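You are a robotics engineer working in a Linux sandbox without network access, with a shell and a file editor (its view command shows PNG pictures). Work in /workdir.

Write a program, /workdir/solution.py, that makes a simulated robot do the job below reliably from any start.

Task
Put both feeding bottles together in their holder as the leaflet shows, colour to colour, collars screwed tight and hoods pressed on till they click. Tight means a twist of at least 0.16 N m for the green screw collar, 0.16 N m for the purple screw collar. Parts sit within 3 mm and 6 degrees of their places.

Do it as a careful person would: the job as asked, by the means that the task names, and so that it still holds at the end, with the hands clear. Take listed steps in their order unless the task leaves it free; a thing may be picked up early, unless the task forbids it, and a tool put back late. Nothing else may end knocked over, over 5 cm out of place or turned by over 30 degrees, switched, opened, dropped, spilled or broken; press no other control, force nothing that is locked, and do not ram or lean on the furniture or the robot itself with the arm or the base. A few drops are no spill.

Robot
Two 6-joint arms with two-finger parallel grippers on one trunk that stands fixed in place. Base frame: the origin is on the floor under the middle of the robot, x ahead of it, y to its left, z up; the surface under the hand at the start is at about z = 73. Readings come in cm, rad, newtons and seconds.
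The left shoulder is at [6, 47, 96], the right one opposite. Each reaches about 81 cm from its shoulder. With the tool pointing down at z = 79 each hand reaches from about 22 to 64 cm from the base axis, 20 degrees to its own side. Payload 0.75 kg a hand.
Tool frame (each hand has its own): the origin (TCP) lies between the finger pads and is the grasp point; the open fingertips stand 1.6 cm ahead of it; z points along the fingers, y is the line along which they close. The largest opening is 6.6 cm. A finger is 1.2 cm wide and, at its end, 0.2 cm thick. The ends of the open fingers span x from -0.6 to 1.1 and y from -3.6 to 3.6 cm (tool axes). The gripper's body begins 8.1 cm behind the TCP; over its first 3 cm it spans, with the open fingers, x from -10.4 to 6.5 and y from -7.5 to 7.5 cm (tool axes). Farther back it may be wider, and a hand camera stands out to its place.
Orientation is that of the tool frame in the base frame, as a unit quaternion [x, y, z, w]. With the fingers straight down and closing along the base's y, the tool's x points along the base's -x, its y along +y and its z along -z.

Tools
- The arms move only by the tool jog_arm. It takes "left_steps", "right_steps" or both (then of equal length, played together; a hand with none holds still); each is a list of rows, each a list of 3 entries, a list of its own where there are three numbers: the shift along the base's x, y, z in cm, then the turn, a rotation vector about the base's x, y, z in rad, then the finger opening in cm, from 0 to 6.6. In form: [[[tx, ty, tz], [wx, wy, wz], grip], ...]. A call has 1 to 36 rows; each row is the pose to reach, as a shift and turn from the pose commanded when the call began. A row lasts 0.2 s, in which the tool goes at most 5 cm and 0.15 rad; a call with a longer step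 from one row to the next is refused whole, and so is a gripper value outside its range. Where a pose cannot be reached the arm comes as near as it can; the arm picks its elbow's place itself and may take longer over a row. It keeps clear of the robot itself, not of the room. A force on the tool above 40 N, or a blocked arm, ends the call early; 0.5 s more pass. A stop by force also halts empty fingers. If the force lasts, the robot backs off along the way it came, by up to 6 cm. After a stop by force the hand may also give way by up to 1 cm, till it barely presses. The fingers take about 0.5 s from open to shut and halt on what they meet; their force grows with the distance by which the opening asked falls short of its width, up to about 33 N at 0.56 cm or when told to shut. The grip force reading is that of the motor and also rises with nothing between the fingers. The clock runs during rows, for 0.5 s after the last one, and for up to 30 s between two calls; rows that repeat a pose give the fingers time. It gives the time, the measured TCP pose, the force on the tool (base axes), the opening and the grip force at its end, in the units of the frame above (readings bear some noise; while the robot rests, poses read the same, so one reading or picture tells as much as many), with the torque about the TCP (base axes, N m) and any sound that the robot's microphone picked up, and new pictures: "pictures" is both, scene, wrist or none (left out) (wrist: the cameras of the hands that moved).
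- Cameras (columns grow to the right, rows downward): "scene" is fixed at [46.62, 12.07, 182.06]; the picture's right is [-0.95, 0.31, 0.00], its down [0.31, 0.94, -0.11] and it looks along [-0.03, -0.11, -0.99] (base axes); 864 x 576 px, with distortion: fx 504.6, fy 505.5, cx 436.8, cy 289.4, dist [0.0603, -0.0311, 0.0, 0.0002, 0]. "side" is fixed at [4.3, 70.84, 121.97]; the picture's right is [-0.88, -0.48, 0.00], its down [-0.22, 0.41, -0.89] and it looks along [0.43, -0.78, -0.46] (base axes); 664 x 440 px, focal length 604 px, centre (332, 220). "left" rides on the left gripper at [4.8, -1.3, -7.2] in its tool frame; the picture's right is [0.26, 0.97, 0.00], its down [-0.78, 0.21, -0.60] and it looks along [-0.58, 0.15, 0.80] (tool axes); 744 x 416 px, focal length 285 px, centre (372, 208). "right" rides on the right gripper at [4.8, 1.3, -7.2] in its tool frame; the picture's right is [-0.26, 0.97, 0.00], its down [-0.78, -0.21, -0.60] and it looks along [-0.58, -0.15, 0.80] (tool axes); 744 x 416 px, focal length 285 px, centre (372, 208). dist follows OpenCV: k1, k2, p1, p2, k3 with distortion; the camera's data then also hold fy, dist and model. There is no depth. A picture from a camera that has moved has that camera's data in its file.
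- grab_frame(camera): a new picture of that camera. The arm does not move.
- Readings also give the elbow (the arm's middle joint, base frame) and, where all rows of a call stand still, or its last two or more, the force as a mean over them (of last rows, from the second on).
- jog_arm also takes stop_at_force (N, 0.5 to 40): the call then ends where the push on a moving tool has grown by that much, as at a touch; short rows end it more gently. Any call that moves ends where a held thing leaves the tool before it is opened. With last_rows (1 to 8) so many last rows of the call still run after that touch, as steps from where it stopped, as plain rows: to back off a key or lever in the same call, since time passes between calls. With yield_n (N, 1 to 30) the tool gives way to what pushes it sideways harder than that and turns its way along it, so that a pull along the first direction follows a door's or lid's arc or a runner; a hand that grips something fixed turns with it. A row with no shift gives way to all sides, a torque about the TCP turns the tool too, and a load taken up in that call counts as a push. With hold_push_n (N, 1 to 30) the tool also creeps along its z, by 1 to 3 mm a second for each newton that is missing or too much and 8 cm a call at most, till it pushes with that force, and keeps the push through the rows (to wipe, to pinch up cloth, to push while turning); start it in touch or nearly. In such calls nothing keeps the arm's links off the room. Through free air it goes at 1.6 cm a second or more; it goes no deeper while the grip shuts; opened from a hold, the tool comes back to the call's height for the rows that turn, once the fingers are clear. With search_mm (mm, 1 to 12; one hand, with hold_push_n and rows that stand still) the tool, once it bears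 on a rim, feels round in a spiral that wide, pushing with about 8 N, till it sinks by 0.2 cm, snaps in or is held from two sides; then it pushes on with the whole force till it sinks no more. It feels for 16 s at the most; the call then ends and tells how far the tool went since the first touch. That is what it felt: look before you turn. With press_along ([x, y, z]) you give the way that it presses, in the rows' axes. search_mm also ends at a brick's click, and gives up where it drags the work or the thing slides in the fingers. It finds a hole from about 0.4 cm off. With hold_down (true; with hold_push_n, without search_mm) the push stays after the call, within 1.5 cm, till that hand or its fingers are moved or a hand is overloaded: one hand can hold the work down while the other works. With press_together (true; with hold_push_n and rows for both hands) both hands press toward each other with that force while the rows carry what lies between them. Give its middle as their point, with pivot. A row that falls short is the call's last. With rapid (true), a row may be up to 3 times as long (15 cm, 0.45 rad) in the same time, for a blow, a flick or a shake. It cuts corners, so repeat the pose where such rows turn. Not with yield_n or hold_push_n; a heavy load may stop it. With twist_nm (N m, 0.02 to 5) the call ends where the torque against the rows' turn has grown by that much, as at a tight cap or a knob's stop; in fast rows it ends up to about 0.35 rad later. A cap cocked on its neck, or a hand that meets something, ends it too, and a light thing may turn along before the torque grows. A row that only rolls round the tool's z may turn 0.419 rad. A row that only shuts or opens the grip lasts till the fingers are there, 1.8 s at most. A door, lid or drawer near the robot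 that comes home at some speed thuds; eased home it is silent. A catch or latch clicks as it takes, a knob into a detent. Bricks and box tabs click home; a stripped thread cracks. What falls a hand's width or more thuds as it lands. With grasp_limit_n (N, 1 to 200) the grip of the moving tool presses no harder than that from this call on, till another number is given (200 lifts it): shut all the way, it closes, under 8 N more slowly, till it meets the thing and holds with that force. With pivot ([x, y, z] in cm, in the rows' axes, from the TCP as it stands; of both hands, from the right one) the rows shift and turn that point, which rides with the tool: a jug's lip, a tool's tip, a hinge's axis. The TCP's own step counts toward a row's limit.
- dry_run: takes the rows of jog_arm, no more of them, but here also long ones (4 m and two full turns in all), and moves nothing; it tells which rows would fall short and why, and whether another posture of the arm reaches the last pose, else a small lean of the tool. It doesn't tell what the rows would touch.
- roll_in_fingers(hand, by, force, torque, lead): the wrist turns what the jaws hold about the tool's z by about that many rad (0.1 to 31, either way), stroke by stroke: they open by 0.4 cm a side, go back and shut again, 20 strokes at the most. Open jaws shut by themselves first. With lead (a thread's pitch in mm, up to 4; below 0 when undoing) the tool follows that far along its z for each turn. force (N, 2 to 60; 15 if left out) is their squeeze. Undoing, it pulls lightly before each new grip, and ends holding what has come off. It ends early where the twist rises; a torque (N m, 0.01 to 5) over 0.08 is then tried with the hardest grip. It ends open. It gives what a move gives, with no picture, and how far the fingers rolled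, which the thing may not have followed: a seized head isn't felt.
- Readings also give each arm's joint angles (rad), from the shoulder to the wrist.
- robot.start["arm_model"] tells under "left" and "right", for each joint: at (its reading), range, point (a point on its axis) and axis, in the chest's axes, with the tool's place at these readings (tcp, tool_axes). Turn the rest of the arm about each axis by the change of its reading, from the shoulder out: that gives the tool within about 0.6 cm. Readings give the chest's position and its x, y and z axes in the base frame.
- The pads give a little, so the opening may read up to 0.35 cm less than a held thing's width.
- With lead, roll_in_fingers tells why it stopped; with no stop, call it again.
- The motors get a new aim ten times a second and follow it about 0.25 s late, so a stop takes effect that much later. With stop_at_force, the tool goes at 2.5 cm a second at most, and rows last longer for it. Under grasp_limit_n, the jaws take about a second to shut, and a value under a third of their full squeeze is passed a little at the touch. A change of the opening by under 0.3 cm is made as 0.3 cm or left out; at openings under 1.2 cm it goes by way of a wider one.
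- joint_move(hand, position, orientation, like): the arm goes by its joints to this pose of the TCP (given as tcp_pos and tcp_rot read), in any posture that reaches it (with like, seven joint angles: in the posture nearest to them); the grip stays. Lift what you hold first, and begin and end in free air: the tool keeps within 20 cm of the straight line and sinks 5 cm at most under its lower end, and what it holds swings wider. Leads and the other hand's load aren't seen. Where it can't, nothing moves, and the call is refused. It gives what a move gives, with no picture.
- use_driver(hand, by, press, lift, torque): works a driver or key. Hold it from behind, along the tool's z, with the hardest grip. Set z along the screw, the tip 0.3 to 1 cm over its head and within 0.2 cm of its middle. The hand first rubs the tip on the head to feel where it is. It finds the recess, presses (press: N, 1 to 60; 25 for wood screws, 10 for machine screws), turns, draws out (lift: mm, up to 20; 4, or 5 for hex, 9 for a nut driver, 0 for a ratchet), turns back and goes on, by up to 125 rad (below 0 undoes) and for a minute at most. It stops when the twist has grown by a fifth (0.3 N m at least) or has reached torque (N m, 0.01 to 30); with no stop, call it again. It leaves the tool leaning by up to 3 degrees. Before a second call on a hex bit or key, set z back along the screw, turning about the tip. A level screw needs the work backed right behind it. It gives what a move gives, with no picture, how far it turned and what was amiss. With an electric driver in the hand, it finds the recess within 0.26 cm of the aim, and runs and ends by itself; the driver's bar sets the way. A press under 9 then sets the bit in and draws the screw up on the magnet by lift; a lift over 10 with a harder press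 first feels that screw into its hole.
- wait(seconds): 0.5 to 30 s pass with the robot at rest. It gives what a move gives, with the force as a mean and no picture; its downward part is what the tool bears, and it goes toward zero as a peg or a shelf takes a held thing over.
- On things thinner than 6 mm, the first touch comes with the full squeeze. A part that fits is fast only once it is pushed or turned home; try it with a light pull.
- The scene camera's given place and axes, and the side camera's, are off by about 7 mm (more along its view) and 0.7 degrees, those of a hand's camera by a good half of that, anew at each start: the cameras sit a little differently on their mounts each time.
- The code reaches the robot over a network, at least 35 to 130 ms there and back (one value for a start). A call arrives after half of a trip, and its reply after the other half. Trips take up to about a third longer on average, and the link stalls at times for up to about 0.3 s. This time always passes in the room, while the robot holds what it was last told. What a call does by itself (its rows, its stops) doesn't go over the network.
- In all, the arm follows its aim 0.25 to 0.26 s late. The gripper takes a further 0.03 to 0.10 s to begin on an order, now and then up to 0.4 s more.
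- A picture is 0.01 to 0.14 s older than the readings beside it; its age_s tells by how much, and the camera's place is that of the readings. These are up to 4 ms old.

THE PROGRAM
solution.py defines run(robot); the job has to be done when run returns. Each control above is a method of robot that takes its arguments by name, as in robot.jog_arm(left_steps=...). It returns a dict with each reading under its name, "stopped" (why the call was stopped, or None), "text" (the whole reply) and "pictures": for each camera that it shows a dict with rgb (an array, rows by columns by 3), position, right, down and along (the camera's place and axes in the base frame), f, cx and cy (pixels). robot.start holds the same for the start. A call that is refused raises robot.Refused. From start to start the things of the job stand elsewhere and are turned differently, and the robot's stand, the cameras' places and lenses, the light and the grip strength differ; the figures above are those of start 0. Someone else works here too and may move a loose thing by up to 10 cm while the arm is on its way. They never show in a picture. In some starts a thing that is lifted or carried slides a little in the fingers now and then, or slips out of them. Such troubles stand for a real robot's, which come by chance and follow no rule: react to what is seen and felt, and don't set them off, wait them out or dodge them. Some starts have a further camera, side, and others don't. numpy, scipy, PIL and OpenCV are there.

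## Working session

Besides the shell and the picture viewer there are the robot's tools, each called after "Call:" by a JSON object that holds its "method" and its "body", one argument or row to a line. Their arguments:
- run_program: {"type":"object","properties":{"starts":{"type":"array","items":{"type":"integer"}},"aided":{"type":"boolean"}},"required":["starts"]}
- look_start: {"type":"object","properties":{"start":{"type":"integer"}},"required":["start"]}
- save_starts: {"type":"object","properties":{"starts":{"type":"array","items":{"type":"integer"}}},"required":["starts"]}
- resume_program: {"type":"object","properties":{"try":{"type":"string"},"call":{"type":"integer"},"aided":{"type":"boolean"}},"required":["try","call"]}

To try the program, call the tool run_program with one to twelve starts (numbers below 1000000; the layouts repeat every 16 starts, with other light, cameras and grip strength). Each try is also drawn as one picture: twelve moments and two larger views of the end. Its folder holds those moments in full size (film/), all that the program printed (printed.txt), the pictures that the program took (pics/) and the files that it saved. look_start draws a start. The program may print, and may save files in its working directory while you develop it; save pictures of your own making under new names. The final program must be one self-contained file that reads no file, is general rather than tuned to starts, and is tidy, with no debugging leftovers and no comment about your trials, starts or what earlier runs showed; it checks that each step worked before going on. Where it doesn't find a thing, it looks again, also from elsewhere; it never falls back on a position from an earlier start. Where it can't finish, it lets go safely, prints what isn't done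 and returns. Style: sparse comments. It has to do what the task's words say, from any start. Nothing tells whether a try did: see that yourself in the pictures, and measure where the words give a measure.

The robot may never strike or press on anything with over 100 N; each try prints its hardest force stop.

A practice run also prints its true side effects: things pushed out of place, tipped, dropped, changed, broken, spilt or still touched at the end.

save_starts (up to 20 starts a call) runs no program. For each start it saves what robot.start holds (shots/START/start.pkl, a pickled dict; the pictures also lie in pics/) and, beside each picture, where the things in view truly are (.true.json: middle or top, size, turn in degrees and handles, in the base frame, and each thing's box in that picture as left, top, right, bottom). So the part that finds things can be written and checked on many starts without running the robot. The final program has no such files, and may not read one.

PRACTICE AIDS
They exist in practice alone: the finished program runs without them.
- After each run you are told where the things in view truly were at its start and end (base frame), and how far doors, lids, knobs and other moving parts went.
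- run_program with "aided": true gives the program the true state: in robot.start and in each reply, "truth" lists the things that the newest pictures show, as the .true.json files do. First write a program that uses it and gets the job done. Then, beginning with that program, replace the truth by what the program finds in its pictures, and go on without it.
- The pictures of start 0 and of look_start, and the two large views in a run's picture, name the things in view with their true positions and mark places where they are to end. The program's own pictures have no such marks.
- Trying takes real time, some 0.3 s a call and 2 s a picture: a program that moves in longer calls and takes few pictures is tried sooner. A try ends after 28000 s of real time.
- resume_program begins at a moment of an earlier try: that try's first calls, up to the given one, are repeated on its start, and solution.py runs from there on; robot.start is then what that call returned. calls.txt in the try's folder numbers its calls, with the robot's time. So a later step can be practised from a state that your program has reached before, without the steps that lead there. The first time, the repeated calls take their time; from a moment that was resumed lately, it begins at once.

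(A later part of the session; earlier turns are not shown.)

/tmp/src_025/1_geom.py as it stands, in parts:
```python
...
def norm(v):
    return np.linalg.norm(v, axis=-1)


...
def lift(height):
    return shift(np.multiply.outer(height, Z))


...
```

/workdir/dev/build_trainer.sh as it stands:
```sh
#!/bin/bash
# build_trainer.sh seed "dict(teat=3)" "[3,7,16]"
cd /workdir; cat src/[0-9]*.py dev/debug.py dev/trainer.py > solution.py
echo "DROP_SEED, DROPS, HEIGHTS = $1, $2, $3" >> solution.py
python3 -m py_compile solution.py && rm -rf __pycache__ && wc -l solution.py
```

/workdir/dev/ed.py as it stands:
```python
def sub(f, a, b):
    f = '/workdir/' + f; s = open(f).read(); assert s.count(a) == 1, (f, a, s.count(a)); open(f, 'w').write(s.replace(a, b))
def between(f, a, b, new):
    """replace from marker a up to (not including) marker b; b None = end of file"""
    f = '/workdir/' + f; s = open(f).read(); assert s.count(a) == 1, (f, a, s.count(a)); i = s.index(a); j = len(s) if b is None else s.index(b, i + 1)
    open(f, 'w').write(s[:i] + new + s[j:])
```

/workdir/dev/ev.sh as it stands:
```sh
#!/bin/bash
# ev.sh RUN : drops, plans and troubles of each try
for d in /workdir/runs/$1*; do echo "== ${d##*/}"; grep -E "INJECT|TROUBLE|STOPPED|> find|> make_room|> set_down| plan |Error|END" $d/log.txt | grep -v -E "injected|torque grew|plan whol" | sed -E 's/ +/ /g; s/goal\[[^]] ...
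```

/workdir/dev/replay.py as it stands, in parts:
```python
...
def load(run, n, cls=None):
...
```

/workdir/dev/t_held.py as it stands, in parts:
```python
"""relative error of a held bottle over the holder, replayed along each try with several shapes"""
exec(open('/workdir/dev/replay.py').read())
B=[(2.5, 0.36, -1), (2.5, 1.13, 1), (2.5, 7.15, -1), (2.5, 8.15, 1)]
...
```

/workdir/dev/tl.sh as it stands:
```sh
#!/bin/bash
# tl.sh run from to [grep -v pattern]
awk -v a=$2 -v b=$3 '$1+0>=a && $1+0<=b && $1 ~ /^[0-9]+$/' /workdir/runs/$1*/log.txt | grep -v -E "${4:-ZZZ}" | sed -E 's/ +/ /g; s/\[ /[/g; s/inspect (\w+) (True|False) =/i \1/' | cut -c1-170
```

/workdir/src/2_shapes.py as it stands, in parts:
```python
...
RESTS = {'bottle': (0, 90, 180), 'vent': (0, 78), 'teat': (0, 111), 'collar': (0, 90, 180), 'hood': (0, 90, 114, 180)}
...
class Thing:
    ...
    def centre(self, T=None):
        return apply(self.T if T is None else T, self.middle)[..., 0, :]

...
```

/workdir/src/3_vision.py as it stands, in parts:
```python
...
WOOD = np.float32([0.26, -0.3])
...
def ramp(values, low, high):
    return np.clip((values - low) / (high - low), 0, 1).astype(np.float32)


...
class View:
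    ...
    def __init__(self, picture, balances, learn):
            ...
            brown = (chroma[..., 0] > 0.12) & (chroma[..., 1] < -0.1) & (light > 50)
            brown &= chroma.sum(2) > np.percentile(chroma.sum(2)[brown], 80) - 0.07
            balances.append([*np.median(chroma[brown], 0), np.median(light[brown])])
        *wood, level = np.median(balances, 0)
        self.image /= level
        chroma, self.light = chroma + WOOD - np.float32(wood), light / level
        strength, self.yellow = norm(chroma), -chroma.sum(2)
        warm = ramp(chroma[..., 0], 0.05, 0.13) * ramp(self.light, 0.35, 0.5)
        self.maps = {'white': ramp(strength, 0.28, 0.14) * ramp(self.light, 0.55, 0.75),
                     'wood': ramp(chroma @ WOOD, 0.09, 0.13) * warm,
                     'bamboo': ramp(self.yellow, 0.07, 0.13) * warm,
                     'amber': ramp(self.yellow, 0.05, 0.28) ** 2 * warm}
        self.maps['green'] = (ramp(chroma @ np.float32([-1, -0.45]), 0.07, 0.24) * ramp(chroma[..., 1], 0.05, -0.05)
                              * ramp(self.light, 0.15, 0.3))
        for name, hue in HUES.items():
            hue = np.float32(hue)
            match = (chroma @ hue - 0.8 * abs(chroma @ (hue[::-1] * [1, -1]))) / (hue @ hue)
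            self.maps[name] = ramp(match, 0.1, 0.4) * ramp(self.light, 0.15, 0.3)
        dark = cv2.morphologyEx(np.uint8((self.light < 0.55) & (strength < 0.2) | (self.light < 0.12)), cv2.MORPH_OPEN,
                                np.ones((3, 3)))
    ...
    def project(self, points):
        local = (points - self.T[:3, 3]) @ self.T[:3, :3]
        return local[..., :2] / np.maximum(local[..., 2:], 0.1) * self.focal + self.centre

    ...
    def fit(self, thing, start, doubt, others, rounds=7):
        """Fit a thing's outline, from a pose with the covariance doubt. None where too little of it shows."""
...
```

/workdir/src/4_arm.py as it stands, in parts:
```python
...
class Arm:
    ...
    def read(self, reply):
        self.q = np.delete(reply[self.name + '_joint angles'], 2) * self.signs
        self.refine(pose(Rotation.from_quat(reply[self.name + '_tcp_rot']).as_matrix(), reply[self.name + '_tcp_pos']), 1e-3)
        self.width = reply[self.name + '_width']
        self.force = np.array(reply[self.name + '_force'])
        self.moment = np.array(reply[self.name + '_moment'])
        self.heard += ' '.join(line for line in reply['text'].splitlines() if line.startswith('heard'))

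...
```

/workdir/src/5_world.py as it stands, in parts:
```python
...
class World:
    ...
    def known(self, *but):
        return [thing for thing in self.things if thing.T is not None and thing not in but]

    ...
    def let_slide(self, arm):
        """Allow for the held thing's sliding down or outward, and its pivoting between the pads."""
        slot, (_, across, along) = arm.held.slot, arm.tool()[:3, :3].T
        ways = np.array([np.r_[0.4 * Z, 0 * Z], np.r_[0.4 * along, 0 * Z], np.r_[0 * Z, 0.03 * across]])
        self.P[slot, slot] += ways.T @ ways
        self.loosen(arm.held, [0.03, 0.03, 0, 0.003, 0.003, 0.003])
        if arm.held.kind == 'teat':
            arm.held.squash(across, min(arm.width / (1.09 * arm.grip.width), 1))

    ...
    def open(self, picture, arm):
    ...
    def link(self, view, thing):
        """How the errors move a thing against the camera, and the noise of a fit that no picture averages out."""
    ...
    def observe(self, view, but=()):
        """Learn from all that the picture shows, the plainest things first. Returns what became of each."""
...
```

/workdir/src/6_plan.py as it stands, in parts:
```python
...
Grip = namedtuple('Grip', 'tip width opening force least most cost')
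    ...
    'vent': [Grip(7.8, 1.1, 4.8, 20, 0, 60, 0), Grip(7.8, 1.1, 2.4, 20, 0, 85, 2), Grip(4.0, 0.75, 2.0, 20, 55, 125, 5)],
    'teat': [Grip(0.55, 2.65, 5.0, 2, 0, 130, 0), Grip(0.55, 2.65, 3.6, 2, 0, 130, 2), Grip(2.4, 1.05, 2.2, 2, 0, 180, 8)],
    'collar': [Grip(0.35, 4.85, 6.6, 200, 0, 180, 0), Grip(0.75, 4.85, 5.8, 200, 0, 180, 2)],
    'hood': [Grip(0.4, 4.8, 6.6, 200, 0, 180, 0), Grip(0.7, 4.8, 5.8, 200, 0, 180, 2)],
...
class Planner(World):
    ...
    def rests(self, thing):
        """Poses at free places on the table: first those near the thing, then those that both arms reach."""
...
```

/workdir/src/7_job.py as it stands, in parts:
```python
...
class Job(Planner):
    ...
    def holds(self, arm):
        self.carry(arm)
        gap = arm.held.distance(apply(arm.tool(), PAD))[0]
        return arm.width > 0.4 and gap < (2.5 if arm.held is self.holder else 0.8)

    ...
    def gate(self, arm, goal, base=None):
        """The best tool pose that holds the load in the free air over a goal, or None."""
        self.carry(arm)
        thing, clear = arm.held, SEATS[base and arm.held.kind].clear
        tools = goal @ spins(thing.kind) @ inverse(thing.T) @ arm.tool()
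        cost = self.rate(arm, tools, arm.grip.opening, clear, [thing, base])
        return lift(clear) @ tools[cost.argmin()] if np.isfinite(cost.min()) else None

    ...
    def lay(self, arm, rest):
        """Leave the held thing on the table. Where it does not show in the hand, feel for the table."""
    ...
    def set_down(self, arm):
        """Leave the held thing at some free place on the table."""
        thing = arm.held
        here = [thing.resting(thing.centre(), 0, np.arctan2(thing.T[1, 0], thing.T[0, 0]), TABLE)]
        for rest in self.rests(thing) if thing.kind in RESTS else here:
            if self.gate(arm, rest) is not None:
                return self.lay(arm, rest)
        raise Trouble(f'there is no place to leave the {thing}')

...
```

```bash
cd /workdir; tail -1 runs/033_start13/solution.py; dev/build_trainer.sh 5 "dict(teat=1,collar=1,hood=1)" "[8,14]"
```

```text
DROP_SEED, DROPS, HEIGHTS = 1, dict(bottle=1, vent=1, teat=2, collar=2, hood=2), [3,8,8,14]
1781 solution.py
```

Call:
{"method": "run_program", "body": {
  "starts": [8,13,4],
  "aided": true
}}

```text
start 8: the program ran to its end; ended at 888 s after 557 calls; force stops 0; side effects: fb purple teat is still touched; picture: runs/034_start8/film.png
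truly, at the start (base frame, cm): twin bottle holder middle [56.3, -10.1, 74.8], turned -148.0 degrees; green banded bottle middle [57.4, 33.3, 79.2], turned 12.0 degrees; blue vent tube middle [61.3, 23.3, 78.2], turned 43.0 degrees; amber teat middle [40.5, 18.4, 75.6], turned 97.0 degrees; purple banded bottle middle [71.7, -34.8, 78.4], turned 14.0 degrees; blue vent tube middle [58.2, -30.2, 78.2], turned -109.0 degrees; amber teat middle [53.2, -28.4, 75.8], turned -109.0 degrees; green screw collar middle [50.3, 19.8, 75.1], turned 69.0 degrees; green teat hood middle [48.2, 36.1, 75.7], turned -149.0 degrees; purple screw collar middle [39.8, -31.7, 75.1], turned 23.0 degrees; purple teat hood middle [46.1, -39.2, 75.9], turned -109.0 degrees; green bottle board middle [52.1, 24.8, 74.9], turned -91.0 degrees; purple bottle board middle [50.6, -33.9, 74.9], turned -109.0 degrees
truly, at the end (base frame, cm): twin bottle holder middle [47.1, -10.0, 74.8], turned -58.0 degrees; green banded bottle middle [44.6, -5.9, 79.5], turned -73.0 degrees; blue vent tube middle [44.6, -5.9, 82.1], turned 24.0 degrees; amber teat middle [44.7, -5.9, 87.2], turned -91.0 degrees; purple banded bottle middle [49.7, -14.0, 79.5], turned 91.0 degrees; blue vent tube middle [49.7, -14.1, 82.1], turned -93.0 degrees; amber teat middle [49.6, -14.0, 97.2], turned -143.0 degrees; green screw collar middle [50.3, 19.8, 75.1], turned 69.0 degrees; green teat hood middle [48.2, 36.1, 75.7], turned -149.0 degrees; purple screw collar middle [39.8, -31.7, 75.1], turned 23.0 degrees; purple teat hood middle [46.1, -39.2, 75.9], turned -109.0 degrees; purple bottle board middle [50.6, -33.9, 74.9], turned -109.0 degrees; feeding bottle leaflet middle [87.1, -5.0, 86.3], turned -78.0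 degrees
Stopped because the amber teat is not seen over its place. Not done: teat of the purple bottle, collar of the green bottle, collar of the purple bottle, hood of the green bottle, hood of the purple bottle
The hands are not clear because there is no place to leave the amber teat.

start 13: the program ran to its end; ended at 629 s after 374 calls; force stops 0; side effects: none; picture: runs/034_start13/film.png
truly, at the start (base frame, cm): twin bottle holder middle [49.5, -4.4, 74.8], turned -114.0 degrees; green banded bottle middle [57.5, 36.7, 78.4], turned -176.0 degrees; blue vent tube middle [57.4, 24.0, 78.2], turned -141.0 degrees; amber teat middle [38.9, 15.2, 75.8], turned 121.0 degrees; purple banded bottle middle [61.5, -38.3, 79.2], turned 151.0 degrees; blue vent tube middle [34.5, -28.6, 77.4], turned 149.0 degrees; amber teat middle [61.9, -49.7, 75.0], turned -4.0 degrees; green screw collar middle [49.9, 28.2, 75.1], turned -52.0 degrees; green teat hood middle [39.0, 33.2, 75.6], turned -145.0 degrees; purple screw collar middle [55.1, -33.2, 75.1], turned 104.0 degrees; purple teat hood middle [34.1, -38.3, 75.1], turned 67.0 degrees; purple bottle board middle [55.2, -31.9, 74.9], turned -120.0 degrees; green bottle board middle [48.5, 22.0, 74.9], turned -90.0 degrees
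truly, at the end (base frame, cm): twin bottle holder middle [42.0, 0.1, 74.8], turned -94.0 degrees; green banded bottle middle [42.4, 4.9, 79.5], turned 134.0 degrees; blue vent tube middle [42.3, 4.9, 82.1], turned -161.0 degrees; amber teat middle [52.3, 38.3, 74.2], turned -41.0 degrees; purple banded bottle middle [41.7, -4.7, 79.5], turned -154.0 degrees; blue vent tube middle [41.7, -4.7, 82.1], turned 175.0 degrees; amber teat middle [61.9, -49.7, 75.0], turned -4.0 degrees; green screw collar middle [49.9, 28.2, 75.1], turned -53.0 degrees; green teat hood middle [39.0, 33.2, 75.6], turned -145.0 degrees; purple screw collar middle [55.1, -33.2, 75.1], turned 104.0 degrees; purple teat hood middle [34.1, -38.3, 75.1], turned 67.0 degrees
Stopped because the amber teat is not seen over its place. Not done: teat of the green bottle, teat of the purple bottle, collar of the green bottle, collar of the purple bottle, hood of the green bottle, hood of the purple bottle

start 4: the program ran to its end; ended at 638 s after 348 calls; force stops 0; side effects: none; picture: runs/034_start4/film.png
truly, at the start (base frame, cm): twin bottle holder middle [45.3, -6.0, 74.8], turned -120.0 degrees; green banded bottle middle [58.8, 22.1, 79.2], turned 15.0 degrees; blue vent tube middle [60.5, 16.1, 78.2], turned -82.0 degrees; amber teat middle [46.8, 17.0, 75.8], turned 124.0 degrees; purple banded bottle middle [68.0, -46.5, 75.5], turned -101.0 degrees; blue vent tube middle [56.7, -29.8, 78.2], turned -111.0 degrees; amber teat middle [41.7, -21.1, 75.0], turned 169.0 degrees; green screw collar middle [58.7, 33.4, 74.8], turned 10.0 degrees; green teat hood middle [43.6, 26.5, 75.9], turned -62.0 degrees; purple screw collar middle [40.0, -34.8, 75.1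], turned 107.0 degrees; purple teat hood middle [48.6, -43.7, 75.9], turned 150.0 degrees; purple bottle board middle [50.0, -38.5, 74.9], turned -97.0 degrees; green bottle board middle [53.7, 21.2, 74.9], turned -82.0 degrees
truly, at the end (base frame, cm): twin bottle holder middle [45.7, -9.2, 74.8], turned -60.0 degrees; green banded bottle middle [43.3, -4.9, 79.5], turned -1.0 degrees; blue vent tube middle [43.4, -4.9, 82.1], turned -114.0 degrees; amber teat middle [67.3, -7.5, 74.2], turned 129.0 degrees; purple banded bottle middle [48.1, -13.3, 79.5], turned -85.0 degrees; blue vent tube middle [48.1, -13.4, 82.1], turned -80.0 degrees; amber teat middle [41.7, -21.1, 75.0], turned 169.0 degrees; green screw collar middle [58.7, 33.4, 74.8], turned 10.0 degrees; green teat hood middle [43.6, 26.5, 75.9], turned -62.0 degrees; purple screw collar middle [40.0, -34.8, 75.1], turned 107.0 degrees; purple teat hood middle [48.6, -43.7, 75.9], turned 150.0 degrees; purple bottle board middle [50.0, -38.5, 74.9], turned -97.0 degrees
Stopped because there is no way to take the amber teat. Not done: teat of the green bottle, teat of the purple bottle, collar of the green bottle, collar of the purple bottle, hood of the green bottle, hood of the purple bottle
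```

```bash
cd /workdir; dev/ev.sh 034 1500
```

```text
== 034_start13
264 drop atea h 8 went 5.8 tilt 99 z 74.6269 (2.1 L tip0.55 lean10 tilt0) 295 !amber teat is not seen over its place309 > set_down L320 (9.2 L tip0.55 lean85 tilt0) 351 !amber teat is not seen over its place366 > set_down L374 END cpu 65.795176375 robot time 629.2

== 034_start4
125 (14.3 R tip4.6 lean105 tilt90) 147 (2.5 R tip6.3 lean25 tilt0) 272 drop atea h 14 went 17.0 tilt 112 z 74.2279 plan atea gbot = 281 > make_room atea283 plan atea gbot = 285 > make_room atea287 plan atea gbot = 289 > make_room atea291 plan atea gbot = 293 > make_room atea293 !there is no way to take amber teat297 plan atea gbot = 299 > make_room atea301 plan atea gbot = 303 > make_room atea305 plan atea gbot = 307 > make_room atea309 plan atea gbot = 311 > make_room atea311 !there is no way to take amber teat315 plan atea gbot = 317 > make_room atea319 plan atea gbot = 321 > make_room atea323 plan atea gbot = 325 > make_room atea327 plan atea gbot = 329 > make_room atea329 !there is no way to take amber teat333 plan atea gbot = 335 > make_room atea337 plan atea gbot = 339 > make_room atea341 plan atea gbot = 343 > make_room atea345 plan atea gbot = 347 > make_room atea347 !there is no way to take amber teat348 END cpu 73.42716867700001 robot time 638.1

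== 034_start8
152 !green bottle does not go into its place247 (2.1 L tip7.8 lean30 tilt0) 323 (3.1 L tip0.55 lean30 tilt0) 346 drop atea h 14 went 19.4 tilt 112 z 74.1353 (16.8 L tip0.55 lean105 tilt111) 366 !grip on amber teat is wrong372 (16.7 L tip0.55 lean105 tilt111) 379 !grip on amber teat is wrong385 (16.4 L tip0.55 lean105 tilt111) 410 (6.3 L tip0.55 lean65 tilt0) 474 drop atea h 8 went 3.9 tilt 112 z 74.1481 (7.5 R tip0.55 lean65 tilt0) 508 !amber teat is not seen over its place528 > set_down R528 !there is no place to leave amber teat541 !amber teat is not seen over its place543 > set_down R543 !there is no place to leave amber teat547 > set_down R547 !there is no place to leave amber teat551 > set_down R551 !there is no place to leave amber teat553 > set_down R553 !there is no place to leave amber teat557 > set_down R557 !there is no place to leave amber teat557 END cpu 103.85561355200001 robot time 887.5
```

```bash
cd /workdir; dev/tl.sh 034_start13 264 352 'settle|pic[0-9]| move |i gbot|> sink' | cut -c1-150 | head -60
```

```text
264 INJECT drop atea h 8 [52.14 37.99] went 5.8 tilt 99 z 74.6
264 TROUBLE injected drop
264 TROUBLE injected drop
264 > recover 
265 jaws L 0 2 = w0.04 at [23.68 46.26 104.61] F[1.7 0.6 0.7] M[-0.02 -0.09 -0.02] q5 -0.00 lag 6
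265 > place teat green
265 > arrived atea green
266 travel L = [39.61 9.01 106.19] q[-0.85 0.58 0.71 0.04 1.82 -0.04] miss [-2.54 18.47 20.47 1.93 -8.71 -0.9 ]
267 i gbot True 0.63/0.45 tw[-0.32 0.39 1.59] at [41.91 4.34 74.13] tilt 0.0 true [42.4, 4.9, 79.5] 0 err [-4.91 -5.53 0.29]
267 i atea False 0.00/1.00 tw[0. 0. 0.] at [41.91 4.35 85.23] tilt 0.0 true [52.7, 32.2, 74.6] 99 err [-107.92 -278.52 126.29]
267 < arrived atea green = False 
268 travel L = [24.6 46.35 105.17] q[0.01 -0.66 2.17 -0. 1.51 0.01] miss [5.88 -5.15 -29.06 -3.63 9.48 6.42]
269 > pick atea gbot
269 plan atea gbot = plan(2.1 L tip0.55 lean10 goal[41.91 4.35 85.23] tilt0) 
270 travel L = [50.65 32.9 81.26] q[-0.31 0.52 1.69 0.02 0.79 -1.4 ] miss [-9.87 11.61 15.86 5.09 -5.92 -12.25]
271 i atea True 0.33/1.00 tw[0.98 2.69 1.23] at [52.39 32.53 73.15] tilt 6.1 true [52.7, 32.2, 74.6] 99 err [-3.21 5.44 5.38]
271 plan atea gbot = plan(1.9 L tip0.55 lean20 goal[41.91 4.35 85.23] tilt0) 
272 travel L = [52.63 36.71 81.53] q[-0.04 0.61 1.59 -0.52 0.98 -1.33] miss [8.37 6.46 -9.67 -4.07 4.63 8.53]
273 ADOPT atea mark 0.47 [-0.41 0.99 1.72 68.99 81.73 -59.34]
273 i atea True 0.85/1.00 tw[0.01 0.03 0.11] at [51.98 33.53 74.87] tilt 100.1 true [52.7, 32.2, 74.6] 99 err [-2.31 -5.82 -0.77]
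273 plan atea gbot = plan(16.4 L tip0.55 lean85 goal[41.91 4.35 85.23] tilt0) 
274 travel L = [54.93 30.59 81.49] q[-0.35 1.08 0.66 0.1 1.77 0.9 ] miss [-1.98 5.55 1.71 4.59 -5.16 -0.78]
275 i atea True 0.78/1.00 tw[-0.1 0.01 0.24] at [51.98 33.53 74.89] tilt 100.0 true [52.7, 32.2, 74.6] 99 err [-2.37 -5.82 -0.61]
275 plan atea gbot = plan(15.9 L tip0.55 lean85 goal[41.91 4.35 85.23] tilt0) 
280 i atea True 0.74/1.00 tw[-0.07 0.03 0.64] at [51.98 33.53 74.92] tilt 100.0 true [52.7, 32.2, 74.6] 99 err [-2.38 -5.81 -0.28]
282 jaws L 0 2 = w2.37 at [52.44 31.96 75.14] F[-0.1 -0.5 1.6] M[0.03 -0.01 -0.01] q5 0.89 lag -3
284 ADOPT atea mark 0.55 [-0.05 0.04 -0.04 0.64 -14.42 -2.67]
284 i atea True 0.47/1.00 tw[0.28 -0.19 -0.41] at [51.8 33.69 77.66] tilt 97.3 true [52.5, 32.3, 77.4] 99 err [-2.25 -5.41 0.08]
284 < pick atea gbot = plan(15.9 L tip0.55 lean85 goal[41.91 4.35 85.23] tilt0) 
284 > insert L gbot
284 > hover L gbot
285 travel L = [42.23 13.84 90.71] q[-0.33 0.72 1.64 -1.42 1.48 2.28] miss [1.82 -3.8 -9.55 5.86 3.36 -1.99]
286 i gbot 0.77/0.23 tw[-0.44 1.19 -0.06] at [41.91 4.35 74.13] tilt 0.0 true [42.4, 4.9, 79.5] 0 err [-4.87 -5.5 0.3 ]
286 i atea True 0.33/0.98 tw[-0.54 -1.37 0.91] at [42.11 13.23 89.19] tilt 0.6 true [42.5, 13.8, 91.2] 2 err [-4.03 -5.88 -0.11]
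287 travel L = [24.05 46.14 104.48] q[-0. -0.67 2.2 -0.01 1.5 0. ] miss [-0.03 -17.41 -0.2 -8.86 4.66 2.57]
289 travel L = [41.98 13.81 89.2 ] q[-0.35 0.87 1.39 -1.27 1.67 2.2 ] miss [-3.75 20.35 0.9 6.06 -4.81 4.96]
290 i gbot True 0.61/0.27 tw[-0.18 -0.88 -0.51] at [41.91 4.35 74.13] tilt 0.1 true [42.4, 4.9, 79.5] 0 err [-4.93 -5.48 0.26]
290 i atea False 0.31/0.98 tw[-1.59 -3.68 3. ] at [41.67 13.23 87.69] tilt 0.8 true [42.1, 13.8, 89.7] 3 err [-4.04 -5.83 -0.13]
291 travel L = [42.11 4.97 90.02] q[-0.5 0.97 1.16 -1.37 1.57 2.04] miss [0.04 2.96 2.57 4.4 2.81 -2.89]
292 i gbot 0.64/0.14 tw[-0.64 -0.72 -0.37] at [41.91 4.35 74.13] tilt 0.1 true [42.4, 4.9, 79.5] 0 err [-4.93 -5.48 0.26]
292 i atea False 0.15/0.49 tw[3.42 3.27 9.27] at [41.79 4.38 88.51] tilt 0.4 true [42.3, 4.9, 90.5] 3 err [-4.95 -5.26 0.1 ]
295 i gbot 0.51/0.23 tw[-0.24 0.9 -0.4 ] at [41.91 4.35 74.13] tilt 0.1 true [42.4, 4.9, 79.5] 0 err [-4.92 -5.48 0.26]
295 i atea False 0.16/0.60 tw[-0.22 1.84 0.92] at [41.92 4.3 86.9 ] tilt 0.2 true [42.4, 4.9, 88.9] 2 err [-4.86 -6.05 -0.04]
295 TROUBLE the amber teat is not seen over its place
295 TROUBLE the amber teat is not seen over its place
295 > recover 
296 jaws L 0 2 = w2.44 at [42.16 4.94 88.29] F[2.6 -0.9 0.6] M[0.03 0.06 -0.05] q5 2.07 lag 1
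297 > place teat green
297 > insert L gbot
297 > hover L gbot
298 travel L = [42.36 13.94 90.41] q[-0.34 0.84 1.39 -1.28 1.67 2.19] miss [2.54 -4.79 2.47 -1.06 -4.01 -2.03]
299 i gbot 0.69/0.24 tw[-0.37 0.76 0.05] at [41.91 4.35 74.13] tilt 0.1 true [42.4, 4.9, 79.5] 0 err [-4.92 -5.47 0.25]
299 i atea True 0.34/1.00 tw[-1.73 -3.39 2.65] at [41.81 12.97 89.17] tilt 2.0 true [42.5, 13.9, 90.9] 2 err [-6.2 -9.2 2.69]
300 travel L = [23.99 46.13 104.65] q[0. -0.67 2.2 -0.01 1.51 0.01] miss [1.53 -23.17 -2.23 -10.38 7.25 9.31]
302 travel L = [42.17 14.31 88.61] q[-0.34 0.86 1.4 -1.25 1.65 2.21] miss [-0.99 23.46 4.56 11.72 -9.31 -6.52]
303 i gbot True 0.48/0.34 tw[-0.19 -0.95 0.02] at [41.91 4.34 74.13] tilt 0.1 true [42.4, 4.9, 79.5] 0 err [-4.91 -5.56 0.29]
303 i atea True 0.33/1.00 tw[-0.01 -0.28 0.08] at [41.63 13.38 87.3 ] tilt 2.4 true [42.3, 14.3, 89.0] 3 err [-5.99 -9.64 2.98]
304 travel L = [42.37 5.14 90.13] q[-0.5 0.94 1.18 -1.36 1.54 2.09] miss [-1.96 2.24 -6.13 -0.54 4.4 -1.43]
305 i gbot 0.68/0.12 tw[-1.06 -0.94 -0.61] at [41.91 4.34 74.13] tilt 0.1 true [42.4, 4.9, 79.5] 0 err [-4.91 -5.56 0.29]
305 i atea False 0.17/0.54 tw[-0.04 3.23 8.67] at [41.86 4.16 88.84] tilt 0.3 true [42.6, 5.1, 90.5] 2 err [-7.47 -9.26 3.35]
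```

```bash
cd /workdir; cat dev/crop.py; python3 dev/crop.py /tmp/a.png 3 450,150,1050,700 0.6 runs/034_start13/v{280,284,286,292,295}.jpg runs/034_start8/v508.jpg
```

```text
import sys, cv2, numpy as np
out, cols, box, scale, *fs = sys.argv[1:]; x0, y0, x1, y1 = map(int, box.split(',')); cols = int(cols); ims = []
for f in fs:
    im = cv2.resize(cv2.imread(f)[y0:y1, x0:x1], None, fx=float(scale), fy=float(scale), interpolation=cv2.INTER_AREA)
    cv2.putText(im, f.split('/')[1][4:] + ' ' + f[-7:-4], (2, 14), 0, .5, (0, 255, 255), 1); ims.append(im)
ims += [ims[0] * 0] * (-len(ims) % cols)
cv2.imwrite(out, np.vstack([np.hstack(ims[i:i + cols]) for i in range(0, len(ims), cols)]))
```

View /tmp/a.png

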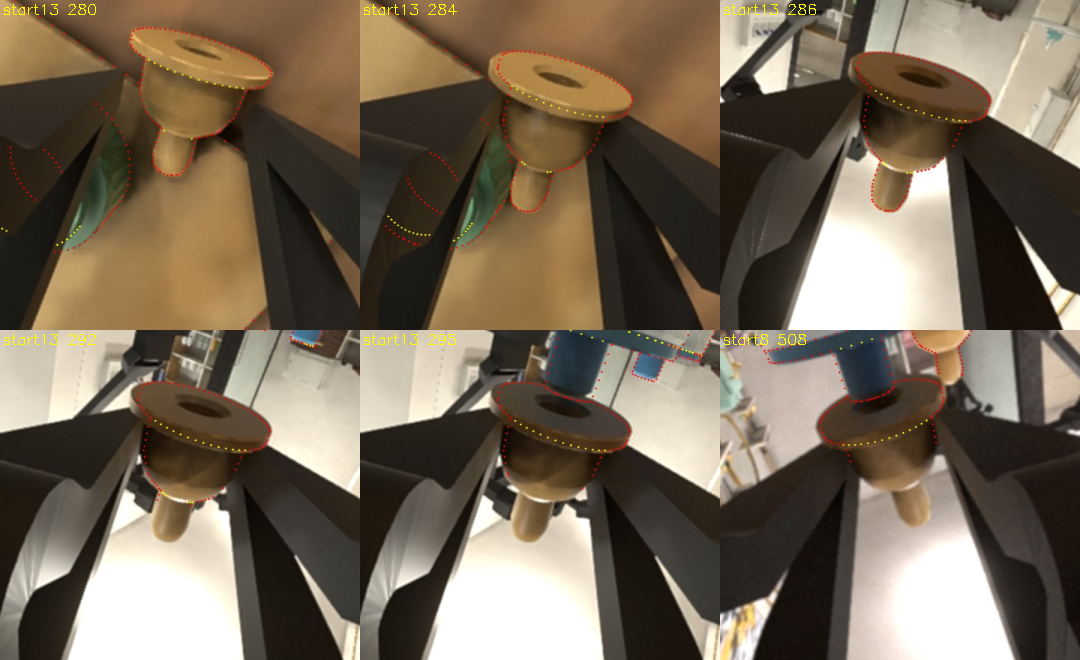

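```bash
cd /workdir; cat > /tmp/t1.py <<'E'
exec(open('/workdir/dev/replay.py').read())
ims=[]
for run,n in [('034_start13',284),('034_start13',286),('034_start13',295),('034_start8',508)]:
    w,v=load(run,n); t=v.arm.held
    c=v.project(t.centre()).astype(int); sl=np.s_[c[1]-80:c[1]+70,c[0]-75:c[0]+75]
    col=[np.clip(v.image[sl][...,::-1]*150,0,255)]+[np.repeat(np.clip(m[sl],0,1)[...,None]*255,3,2) for m in (v.maps['amber'],v.robot,v.yellow*2+.3,v.light)]
    ims.append(np.hstack(col))
cv2.imwrite('/tmp/a.png',cv2.resize(np.vstack(ims).astype(np.uint8),None,fx=1.3,fy=1.3))
E
python3 /tmp/t1.py
```

```text
(no output)
```

View /tmp/a.png

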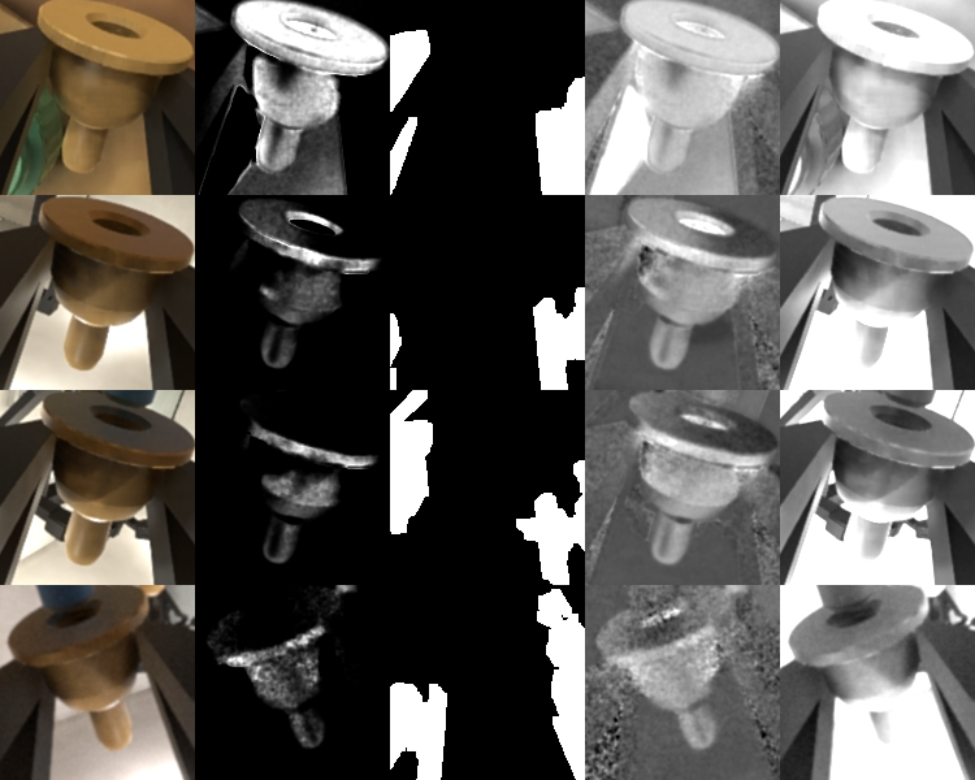

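```bash
cd /workdir; cat > /tmp/t1.py <<'E'
exec(open('/workdir/dev/replay.py').read())
for run,ns in [('034_start13',(286,290,292,295,299,303,305,351)),('034_start8',(508,541))]:
  for n in ns:
    w,v=load(run,n); t=v.arm.held; w.observe(v,[t]); T0=t.T
    G,noise=w.link(v,t); f=v.fit(t,t.T,G@w.P@G.T+noise,w.known(t))
    x=min([x for x in w.truth if 'amber' in x['name']],key=lambda x:norm(x['centre']-t.centre())); b=[x for x in w.truth if 'banded' in x['name']]
    bt=min(w.mounted,key=lambda m:norm(m.centre()-t.centre())); e0=min((bt.centre()-y['centre'] for y in b),key=norm) if b else 0
    print(run,n,f'{f.score:.2f}/{f.share:.2f}','before',(t.centre(T0)-x['centre']-e0)*10,'after',(t.centre(f.T)-x['centre']-e0)*10)
E
python3 /tmp/t1.py
PYTHONPATH=dev python3 - <<'E'
from ed import *
sub('src/3_vision.py', """        self.maps = {'white':""", """        u, v = np.meshgrid(*map(np.arange, self.size), sparse=True)
        rising = self.T[2, 2] + (u - self.centre[0]) / self.focal[0] * self.T[2, 0] + (v - self.centre[1]) / self.focal[1] * self.T[2, 1]
        aloft = ramp(rising, -0.3, -0.15) * ramp(chroma @ WOOD, 0.05, 0.1) * ramp(self.light, 0.2, 0.35)
        self.maps = {'white':""")
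sub('src/3_vision.py', "'amber': ramp(self.yellow, 0.05, 0.28) ** 2 * warm}", "'amber': np.maximum(ramp(self.yellow, 0.05, 0.28) ** 2 * warm, aloft)}")
E
echo; python3 /tmp/t1.py; dev/tl.sh 034_start8 353 412 'settle|pic[0-9]| move |i gbot|> sink|travel' | cut -c1-150 | head -40
```

```text
034_start13 286 0.33/0.98 before [ 1.35  0.92 -1.27] after [ 0.81 -0.46 -0.37]
034_start13 290 0.30/0.98 before [ 0.89 -0.33 -0.4 ] after [-0.69 -3.57  2.42]
034_start13 292 0.16/0.50 before [-0.02  0.22 -0.16] after [1.55 2.55 9.58]
034_start13 295 0.12/0.42 before [ 0.06 -0.58 -0.3 ] after [1.79 1.98 9.27]
034_start13 299 0.31/1.00 before [ 0.43 -0.41 -0.18] after [-1.12 -3.82  2.51]
034_start13 303 0.33/1.00 before [-1.05 -3.79  2.61] after [-1.05 -3.99  2.66]
034_start13 305 0.15/0.83 before [-2.56 -3.71  3.06] after [-2.33 -3.69  2.96]
034_start13 351 0.18/0.75 before [-0.56 -3.66  2.87] after [-0.12 -3.21  1.67]
034_start8 508 0.12/0.49 before [0.5  0.37 1.55] after [0.75 0.1  1.39]
034_start8 541 0.23/0.26 before [-0.11  0.83  0.97] after [ 1.13 -3.73 10.13]

034_start13 286 0.51/0.98 before [ 1.36  0.92 -1.27] after [ 0.81  0.96 -0.7 ]
034_start13 290 0.70/0.93 before [ 0.89 -0.33 -0.4 ] after [ 1.63  1.91 -1.11]
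034_start13 292 0.58/0.78 before [-0.02  0.22 -0.16] after [ 0.48  1.64 -0.64]
034_start13 295 0.45/0.51 before [ 0.06 -0.58 -0.3 ] after [ 0.97  1.16 -0.75]
034_start13 299 0.65/0.95 before [ 0.43 -0.41 -0.18] after [ 1.05  1.7  -0.97]
034_start13 303 0.68/0.89 before [-1.06 -3.79  2.61] after [ 1.35  1.3  -0.37]
034_start13 305 0.60/0.81 before [-2.56 -3.71  3.06] after [-0.45  0.89  0.22]
034_start13 351 0.43/0.72 before [-0.56 -3.66  2.88] after [0.59 0.26 0.26]
034_start8 508 0.68/0.47 before [0.5  0.37 1.55] after [ 0.41 -2.08  0.25]
034_start8 541 0.64/0.49 before [-0.11  0.83  0.97] after [ 0.5  -4.71 -1.43]
353 i atea True 0.94/1.00 tw[0.04 -1.25 -2.74] at [38.46 42.88 74.91] tilt 112.2 true [37.2, 41.5, 74.1] 112 err [-1.34 1.59 0.56]
353 plan atea gbot = plan(16.8 L tip0.55 lean105 goal[52.58 42.22 74.88] tilt111) 
355 i atea True 0.83/1.00 tw[0.16 0.05 -0.12] at [38.46 42.88 74.91] tilt 112.5 true [37.2, 41.5, 74.1] 112 err [-1.26 1.59 0.49]
355 plan atea gbot = plan(16.7 L tip0.55 lean105 goal[52.58 42.22 74.88] tilt111) 
357 i atea True 0.78/1.00 tw[0.47 0.15 -1.25] at [38.49 42.9 74.8 ] tilt 111.5 true [37.2, 41.5, 74.1] 112 err [-1.02 1.65 -0.32]
366 jaws L 0 2 = w3.09 at [37.88 42.34 75.53] F[-0.2 0. 0.2] M[-0.01 0.06 0. ] q5 -1.06 lag 14
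366 TROUBLE the grip on the amber teat is wrong
366 TROUBLE the grip on the amber teat is wrong
366 > recover 
367 jaws L 6.60 = w6.6 at [37.93 42.27 75.54] F[0.9 -0.7 -1.5] M[0.01 0.02 0.05] q5 -1.05 lag 6
368 > place teat green
368 > arrived atea green
368 misfit atea = (47.97 -13.13 1.95) 
368 < arrived atea green = False 
370 > pick atea gbot
372 i atea True 0.94/1.00 tw[0.73 0.38 -1.12] at [38.52 42.9 74.78] tilt 111.6 true [37.2, 41.5, 74.1] 112 err [-0.79 1.73 -0.55]
372 plan atea gbot = plan(16.7 L tip0.55 lean105 goal[52.58 42.22 74.88] tilt111) 
374 i atea True 0.82/1.00 tw[0.3 0.38 0.11] at [38.53 42.91 74.78] tilt 111.5 true [37.2, 41.5, 74.1] 112 err [-0.7 1.83 -0.53]
374 plan atea gbot = plan(16.5 L tip0.55 lean105 goal[52.58 42.22 74.88] tilt111) 
376 i atea True 0.81/1.00 tw[0.3 0.44 -0.09] at [38.53 42.92 74.78] tilt 111.3 true [37.2, 41.5, 74.1] 112 err [-0.69 1.89 -0.47]
379 jaws L 0 2 = w3.15 at [37.82 42.35 75.13] F[-2.1 0.4 0.1] M[-0.01 -0.01 -0.08] q5 -1.02 lag -6
379 TROUBLE the grip on the amber teat is wrong
379 TROUBLE the grip on the amber teat is wrong
379 > recover 
380 jaws L 6.60 = w6.57 at [37.82 42.34 75.13] F[-1.5 -1.5 0.5] M[0.05 0.05 0.04] q5 -1.02 lag -7
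381 > place teat green
381 > arrived atea green
381 misfit atea = (48.00 -13.14 1.94) 
381 < arrived atea green = False 
383 ADOPT atea mark 0.35 [0.21 0.33 -0.15 -6.18 3.89 -14.22]
383 inspect atea = True 0.54/1.00 tw[0.31 7.8 -12.56] at [38.75 43.25 74.63] tilt 104.6 true [37.1, 42.1, 74.1] 112 err [-0.65 2.43 0.25]
383 > pick atea gbot
385 i atea True 0.87/1.00 tw[0.4 -0.51 -2.97] at [38.73 43.17 74.6 ] tilt 104.4 true [37.1, 42.1, 74.1] 112 err [-1.04 2.11 -0.03]
385 plan atea gbot = plan(16.4 L tip0.55 lean105 goal[52.58 42.22 74.88] tilt111) 
387 i atea True 0.75/1.00 tw[0.36 -0.03 -2.23] at [38.73 43.17 74.58] tilt 107.0 true [37.1, 42.1, 74.1] 112 err [-0.81 2.02 -0.99]
387 plan atea gbot = plan(18.1 L tip0.55 lean105 goal[52.58 42.22 74.88] tilt111) 
391 i atea True 0.74/1.00 tw[0.33 0.12 -0.02] at [38.72 43.17 74.67] tilt 108.9 true [37.1, 42.1, 74.1] 112 err [-0.69 2.07 -0.81]
396 jaws L 0 2 = w3.0 at [37.85 42.79 75.09] F[-2.3 1. 1.4] M[-0.03 0.01 -0.05] q5 -0.48 lag 11
398 ADOPT atea mark 0.55 [0.57 0.23 -0.26 -11.71 -9.08 -1.12]
398 i atea True 0.42/0.93 tw[0.04 0.05 -0.09] at [39.36 43.4 77.48] tilt 111.2 true [37.5, 42.1, 77.1] 112 err [2.63 3.36 -3.45]
```

```bash
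cd /workdir; dev/tl.sh 034_start8 60 175 'pic[0-9]| move |i whol|> sink|travel' | cut -c1-150 | head -50
```

```text
 60 i whol True 0.51/0.86 tw[-1.84 1.51 0.08] at [47.02 -9.76 73. ] tilt 0.0 true [47.2, -9.9, 74.8] 0 err [-1.83 1.38 -0.46]
 60 > place bottle green
 60 > arrived gbot green
 60 misfit gbot = (41.32 -0.31 0.00) 
 60 < arrived gbot green = False 
 62 > pick gbot whol
 62 plan gbot whol = plan(1.7 L tip6.3 lean25 goal[44.43 -5.73 74.1 ] tilt0) 
 64 i gbot True 0.63/0.91 tw[0.69 0.28 -0.66] at [57.32 33.52 73.77] tilt 0.2 true [57.4, 33.3, 79.2] 0 err [-0.7 2.31 -0.33]
 64 plan gbot whol = plan(1.4 L tip6.3 lean25 goal[44.43 -5.73 74.1 ] tilt0) 
 70 settle L = miss [0.01 -0.25 0.12 0.15 0.46 0.73] F-2
 72 i gbot True 0.54/0.78 tw[0.46 0.19 -0.25] at [57.34 33.53 73.79] tilt 0.0 true [57.4, 33.3, 79.2] 0 err [-0.57 2.36 -0.11]
 73 settle L 0.10 = miss [0.87 0.1 -0.1 -0.18 -0.18 -0.5 ] F1
 76 settle L 0.13 = miss [0.38 -0.06 -0.81 0.05 -0.3 0.33] F-0
 77 jaws L 0 200 = w4.95 at [57.4 33.39 81.9 ] F[-3.3 2. 1.2] M[-0.08 -0.01 -0.07] q5 -1.20 lag -1
 79 i gbot True 0.41/0.78 tw[0.52 -1.27 0.18] at [56.95 33.41 76.4 ] tilt 1.4 true [57.2, 33.2, 81.8] 1 err [-1.22 2.38 -0.02]
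 79 < pick gbot whol = plan(1.4 L tip6.3 lean25 goal[44.43 -5.73 74.1 ] tilt0) 
 79 > insert L whol
 79 > hover L whol
 81 i whol True 0.64/0.52 tw[0.19 0.1 0.04] at [47.02 -9.78 73. ] tilt 0.1 true [47.2, -9.9, 74.8] 0 err [-1.83 1.23 -0.45]
 81 i gbot True 0.44/0.77 tw[-0.35 -0.08 -0.42] at [47.63 3.22 78.49] tilt 0.6 true [47.8, 2.9, 83.9] 1 err [-1.46 2.62 -0.13]
 83 i whol 0.99/0.07 tw[-0.74 0.94 -0.14] at [47.02 -9.78 73. ] tilt 0.1 true [47.2, -9.9, 74.8] 0 err [-1.83 1.26 -0.49]
 83 i gbot True 0.39/0.78 tw[0.04 0.05 0.2 ] at [44.22 -5.64 78.32] tilt 0.2 true [44.4, -5.9, 83.7] 1 err [-1.61 2.49 0.23]
 84 settle L = miss [0.51 1.12 -0.83 0.24 -0.11 0.47] F-0
 86 i whol 0.94/0.10 tw[-0.6 0.91 -0.12] at [47.02 -9.78 73. ] tilt 0.1 true [47.2, -9.9, 74.8] 0 err [-1.82 1.27 -0.49]
 86 i gbot True 0.41/0.78 tw[0.04 -0.05 -0.07] at [44.33 -5.5 76.63] tilt 0.5 true [44.5, -5.8, 82.0] 1 err [-1.77 2.59 0.32]
 91 settle L = miss [-0.72 -0.4 0.24 -0.06 -0.27 0.16] F-2
 93 < sink L 2.25 = False 
 95 i whol True 0.89/0.12 tw[-0.47 0.52 -0.13] at [46.97 -9.72 73. ] tilt 0.1 true [47.2, -9.9, 74.8] 0 err [-2.31 1.84 -0.5 ]
 95 i gbot True 0.45/0.77 tw[-0.03 0.07 0.07] at [44.27 -5.48 76.05] tilt 0.6 true [44.5, -5.8, 81.4] 1 err [-2.2 2.7 0.46]
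102 settle L = miss [0.5 0.39 0.02 -0.07 0.13 -0.21] F0
103 < sink L 2.25 = False 
105 i whol 0.99/0.09 tw[-0.02 0.56 -0.1 ] at [46.97 -9.72 73. ] tilt 0.1 true [47.2, -9.9, 74.8] 0 err [-2.31 1.83 -0.5 ]
105 i gbot True 0.42/0.78 tw[0.16 -0.23 -0.14] at [44.45 -5.65 76.7 ] tilt 0.5 true [44.6, -5.9, 82.1] 1 err [-1.83 2.76 -0.03]
112 settle L = miss [-0.15 0.09 0.43 -0.32 -0.28 0.15] F1
114 < sink L 2.25 = False 
116 i whol 0.84/0.11 tw[-0.12 0.31 -0.04] at [46.97 -9.72 73. ] tilt 0.1 true [47.2, -9.9, 74.8] 0 err [-2.31 1.83 -0.5 ]
116 i gbot True 0.44/0.77 tw[-0.36 0.55 -0.05] at [44.23 -5.63 76.39] tilt 0.2 true [44.4, -5.9, 81.8] 1 err [-1.74 2.55 -0.07]
119 settle L = miss [-0.9 -0.29 0.88 0.16 -0.28 -0.09] F-0
120 < sink L 2.25 = False 
122 i whol 0.97/0.10 tw[-0.1 0.28 -0.15] at [46.97 -9.72 73. ] tilt 0.1 true [47.2, -9.9, 74.8] 0 err [-2.31 1.83 -0.5 ]
122 i gbot True 0.38/0.77 tw[-0.08 0.01 0.01] at [44.32 -5.58 76.63] tilt 0.4 true [44.5, -5.8, 82.0] 1 err [-2.11 1.98 0.34]
130 settle L = miss [0.17 -1.17 0.28 -0.55 -0.05 0.55] F0
131 < sink L 2.25 = False 
133 i whol 0.88/0.11 tw[-0.23 0.35 -0.14] at [46.97 -9.72 73. ] tilt 0.1 true [47.2, -9.9, 74.8] 0 err [-2.31 1.83 -0.5 ]
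133 i gbot True 0.40/0.77 tw[-0.11 0.09 0.05] at [44.22 -5.45 76.55] tilt 0.6 true [44.4, -5.8, 81.9] 1 err [-1.67 2.95 0.54]
136 settle L = miss [0.11 -0.81 -0.2 0.21 0.2 -0.07] F0
137 < sink L 2.25 = False 
139 i whol 1.00/0.08 tw[0.31 -0.13 0.09] at [46.97 -9.72 73. ] tilt 0.1 true [47.2, -9.9, 74.8] 0 err [-2.31 1.83 -0.5 ]
139 i gbot True 0.41/0.77 tw[0.06 -0.02 0.3 ] at [44.59 -6.01 76.93] tilt 0.9 true [44.7, -6.2, 82.3] 2 err [-1.56 2.58 0.3 ]
144 settle L = miss [0.31 0.2 1.23 -0.13 0.06 0.17] F1
```

```bash
cd /workdir; PYTHONPATH=dev python3 - <<'E'
from ed import *
sub('src/3_vision.py', """        u, v = np.meshgrid(*map(np.arange, self.size), sparse=True)
        rising = self.T[2, 2] + (u - self.centre[0]) / self.focal[0] * self.T[2, 0] + (v - self.centre[1]) / self.focal[1] * self.T[2, 1]
        aloft = ramp(rising, -0.3, -0.15) * ramp(chroma @ WOOD, 0.05, 0.1) * ramp(self.light, 0.2, 0.35)
""", """        rising = (np.indices(self.size).T - self.centre) / self.focal @ self.T[2, :2] + self.T[2, 2]
        # Above the table's skyline any brown may be a teat in the shade.
        aloft = ramp(rising, -0.3, -0.15) * ramp(chroma @ WOOD, 0.05, 0.1) * ramp(self.light, 0.2, 0.35)
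""")
sub('src/6_plan.py', """    'teat': [Grip(0.55, 2.65, 5.0, 2, 0, 130, 0), Grip(0.55, 2.65, 3.6, 2, 0, 130, 2), Grip(2.4, 1.05, 2.2, 2, 0, 180, 8)],
""", """    'teat': [Grip(0.55, 2.65, 5.0, 2, 0, 90, 0), Grip(0.55, 2.65, 3.6, 2, 0, 90, 2), Grip(1.0, 2.5, 4.0, 2, 90, 110, 2),
             Grip(2.4, 1.05, 2.2, 2, 0, 180, 8)],
""")
sub('src/7_job.py', """        for rest in self.rests(thing) if thing.kind in RESTS else here:
            if self.gate(arm, rest) is not None:
                return self.lay(arm, rest)
""", """        for height in (0, 0.5, 1.5):
            for rest in self.rests(thing) if thing.kind in RESTS else here:
                if self.gate(arm, lift(height) @ rest) is not None:
                    return self.lay(arm, lift(height) @ rest)
""")
sub('src/7_job.py', "return arm.width > 0.4 and gap <", "return abs(arm.width - arm.grip.width) < 0.5 and gap <")
E
python3 /tmp/t1.py | head -3; grep -n "grip.width\|holds" src/7_job.py; grep -h "jaws . 0 " runs/03[0-4]*/log.txt | awk '{print $5, $7}' | sed 's/w//' | awk '{k=$1" "sprintf("%.1f",$2); c[k]++} END{for(k in c) print k":"c[k]}' | sort -n -k1,1 -k2,2 | tr '\n' ';'
```

```text
034_start13 286 0.51/0.98 before [ 1.36  0.92 -1.27] after [ 0.81  0.96 -0.7 ]
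034_start13 290 0.70/0.93 before [ 0.89 -0.33 -0.4 ] after [ 1.63  1.91 -1.11]
034_start13 292 0.58/0.78 before [-0.02  0.22 -0.16] after [ 0.48  1.64 -0.64]
36:        if arm.held and not self.holds(arm):
42:    def holds(self, arm):
45:        return abs(arm.width - arm.grip.width) < 0.5 and gap < (2.5 if arm.held is self.holder else 0.8)
167:        if abs(arm.width - plan.grip.width) > 0.4:
185:        """The best tool pose that holds the load in the free air over a goal, or None."""
432:                if not self.holds(arm):
434:                if regrip or abs(arm.width - arm.grip.width) > 0.4:
= 0.0:66;2 0.0:13;2 0.9:1;2 1.0:1;2 2.3:10;2 2.4:13;2 2.5:12;2 2.6:7;2 2.7:6;2 3.0:1;2 3.1:2;20 0.0:11;20 0.8:1;20 1.0:1;20 1.1:41;200 0.0:17;200 3.8:3;200 3.9:6;200 4.5:2;200 4.6:16;200 4.8:26;200 4.9:43;200 5.0:28;
```

```bash
cd /workdir; PYTHONPATH=dev python3 - <<'E'
from ed import *
sub('src/7_job.py', "return abs(arm.width - arm.grip.width) < 0.5 and gap <", "return arm.width > 0.4 and gap <")
sub('src/6_plan.py', "Grip(0.55, 2.65, 5.0, 2, 0, 90, 0), Grip(0.55, 2.65, 3.6, 2, 0, 90, 2), Grip(1.0, 2.5, 4.0, 2, 90, 110, 2)", "Grip(0.55, 2.55, 5.0, 2, 0, 90, 0), Grip(0.55, 2.55, 3.6, 2, 0, 90, 2), Grip(1.0, 2.5, 4.0, 2, 90, 110, 2)")
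sub('src/5_world.py', "(1.09 * arm.grip.width)", "(1.135 * arm.grip.width)")
E
dev/build_trainer.sh 6 "dict(collar=1,hood=1)" "[8,12]"
```

```text
1786 solution.py
```

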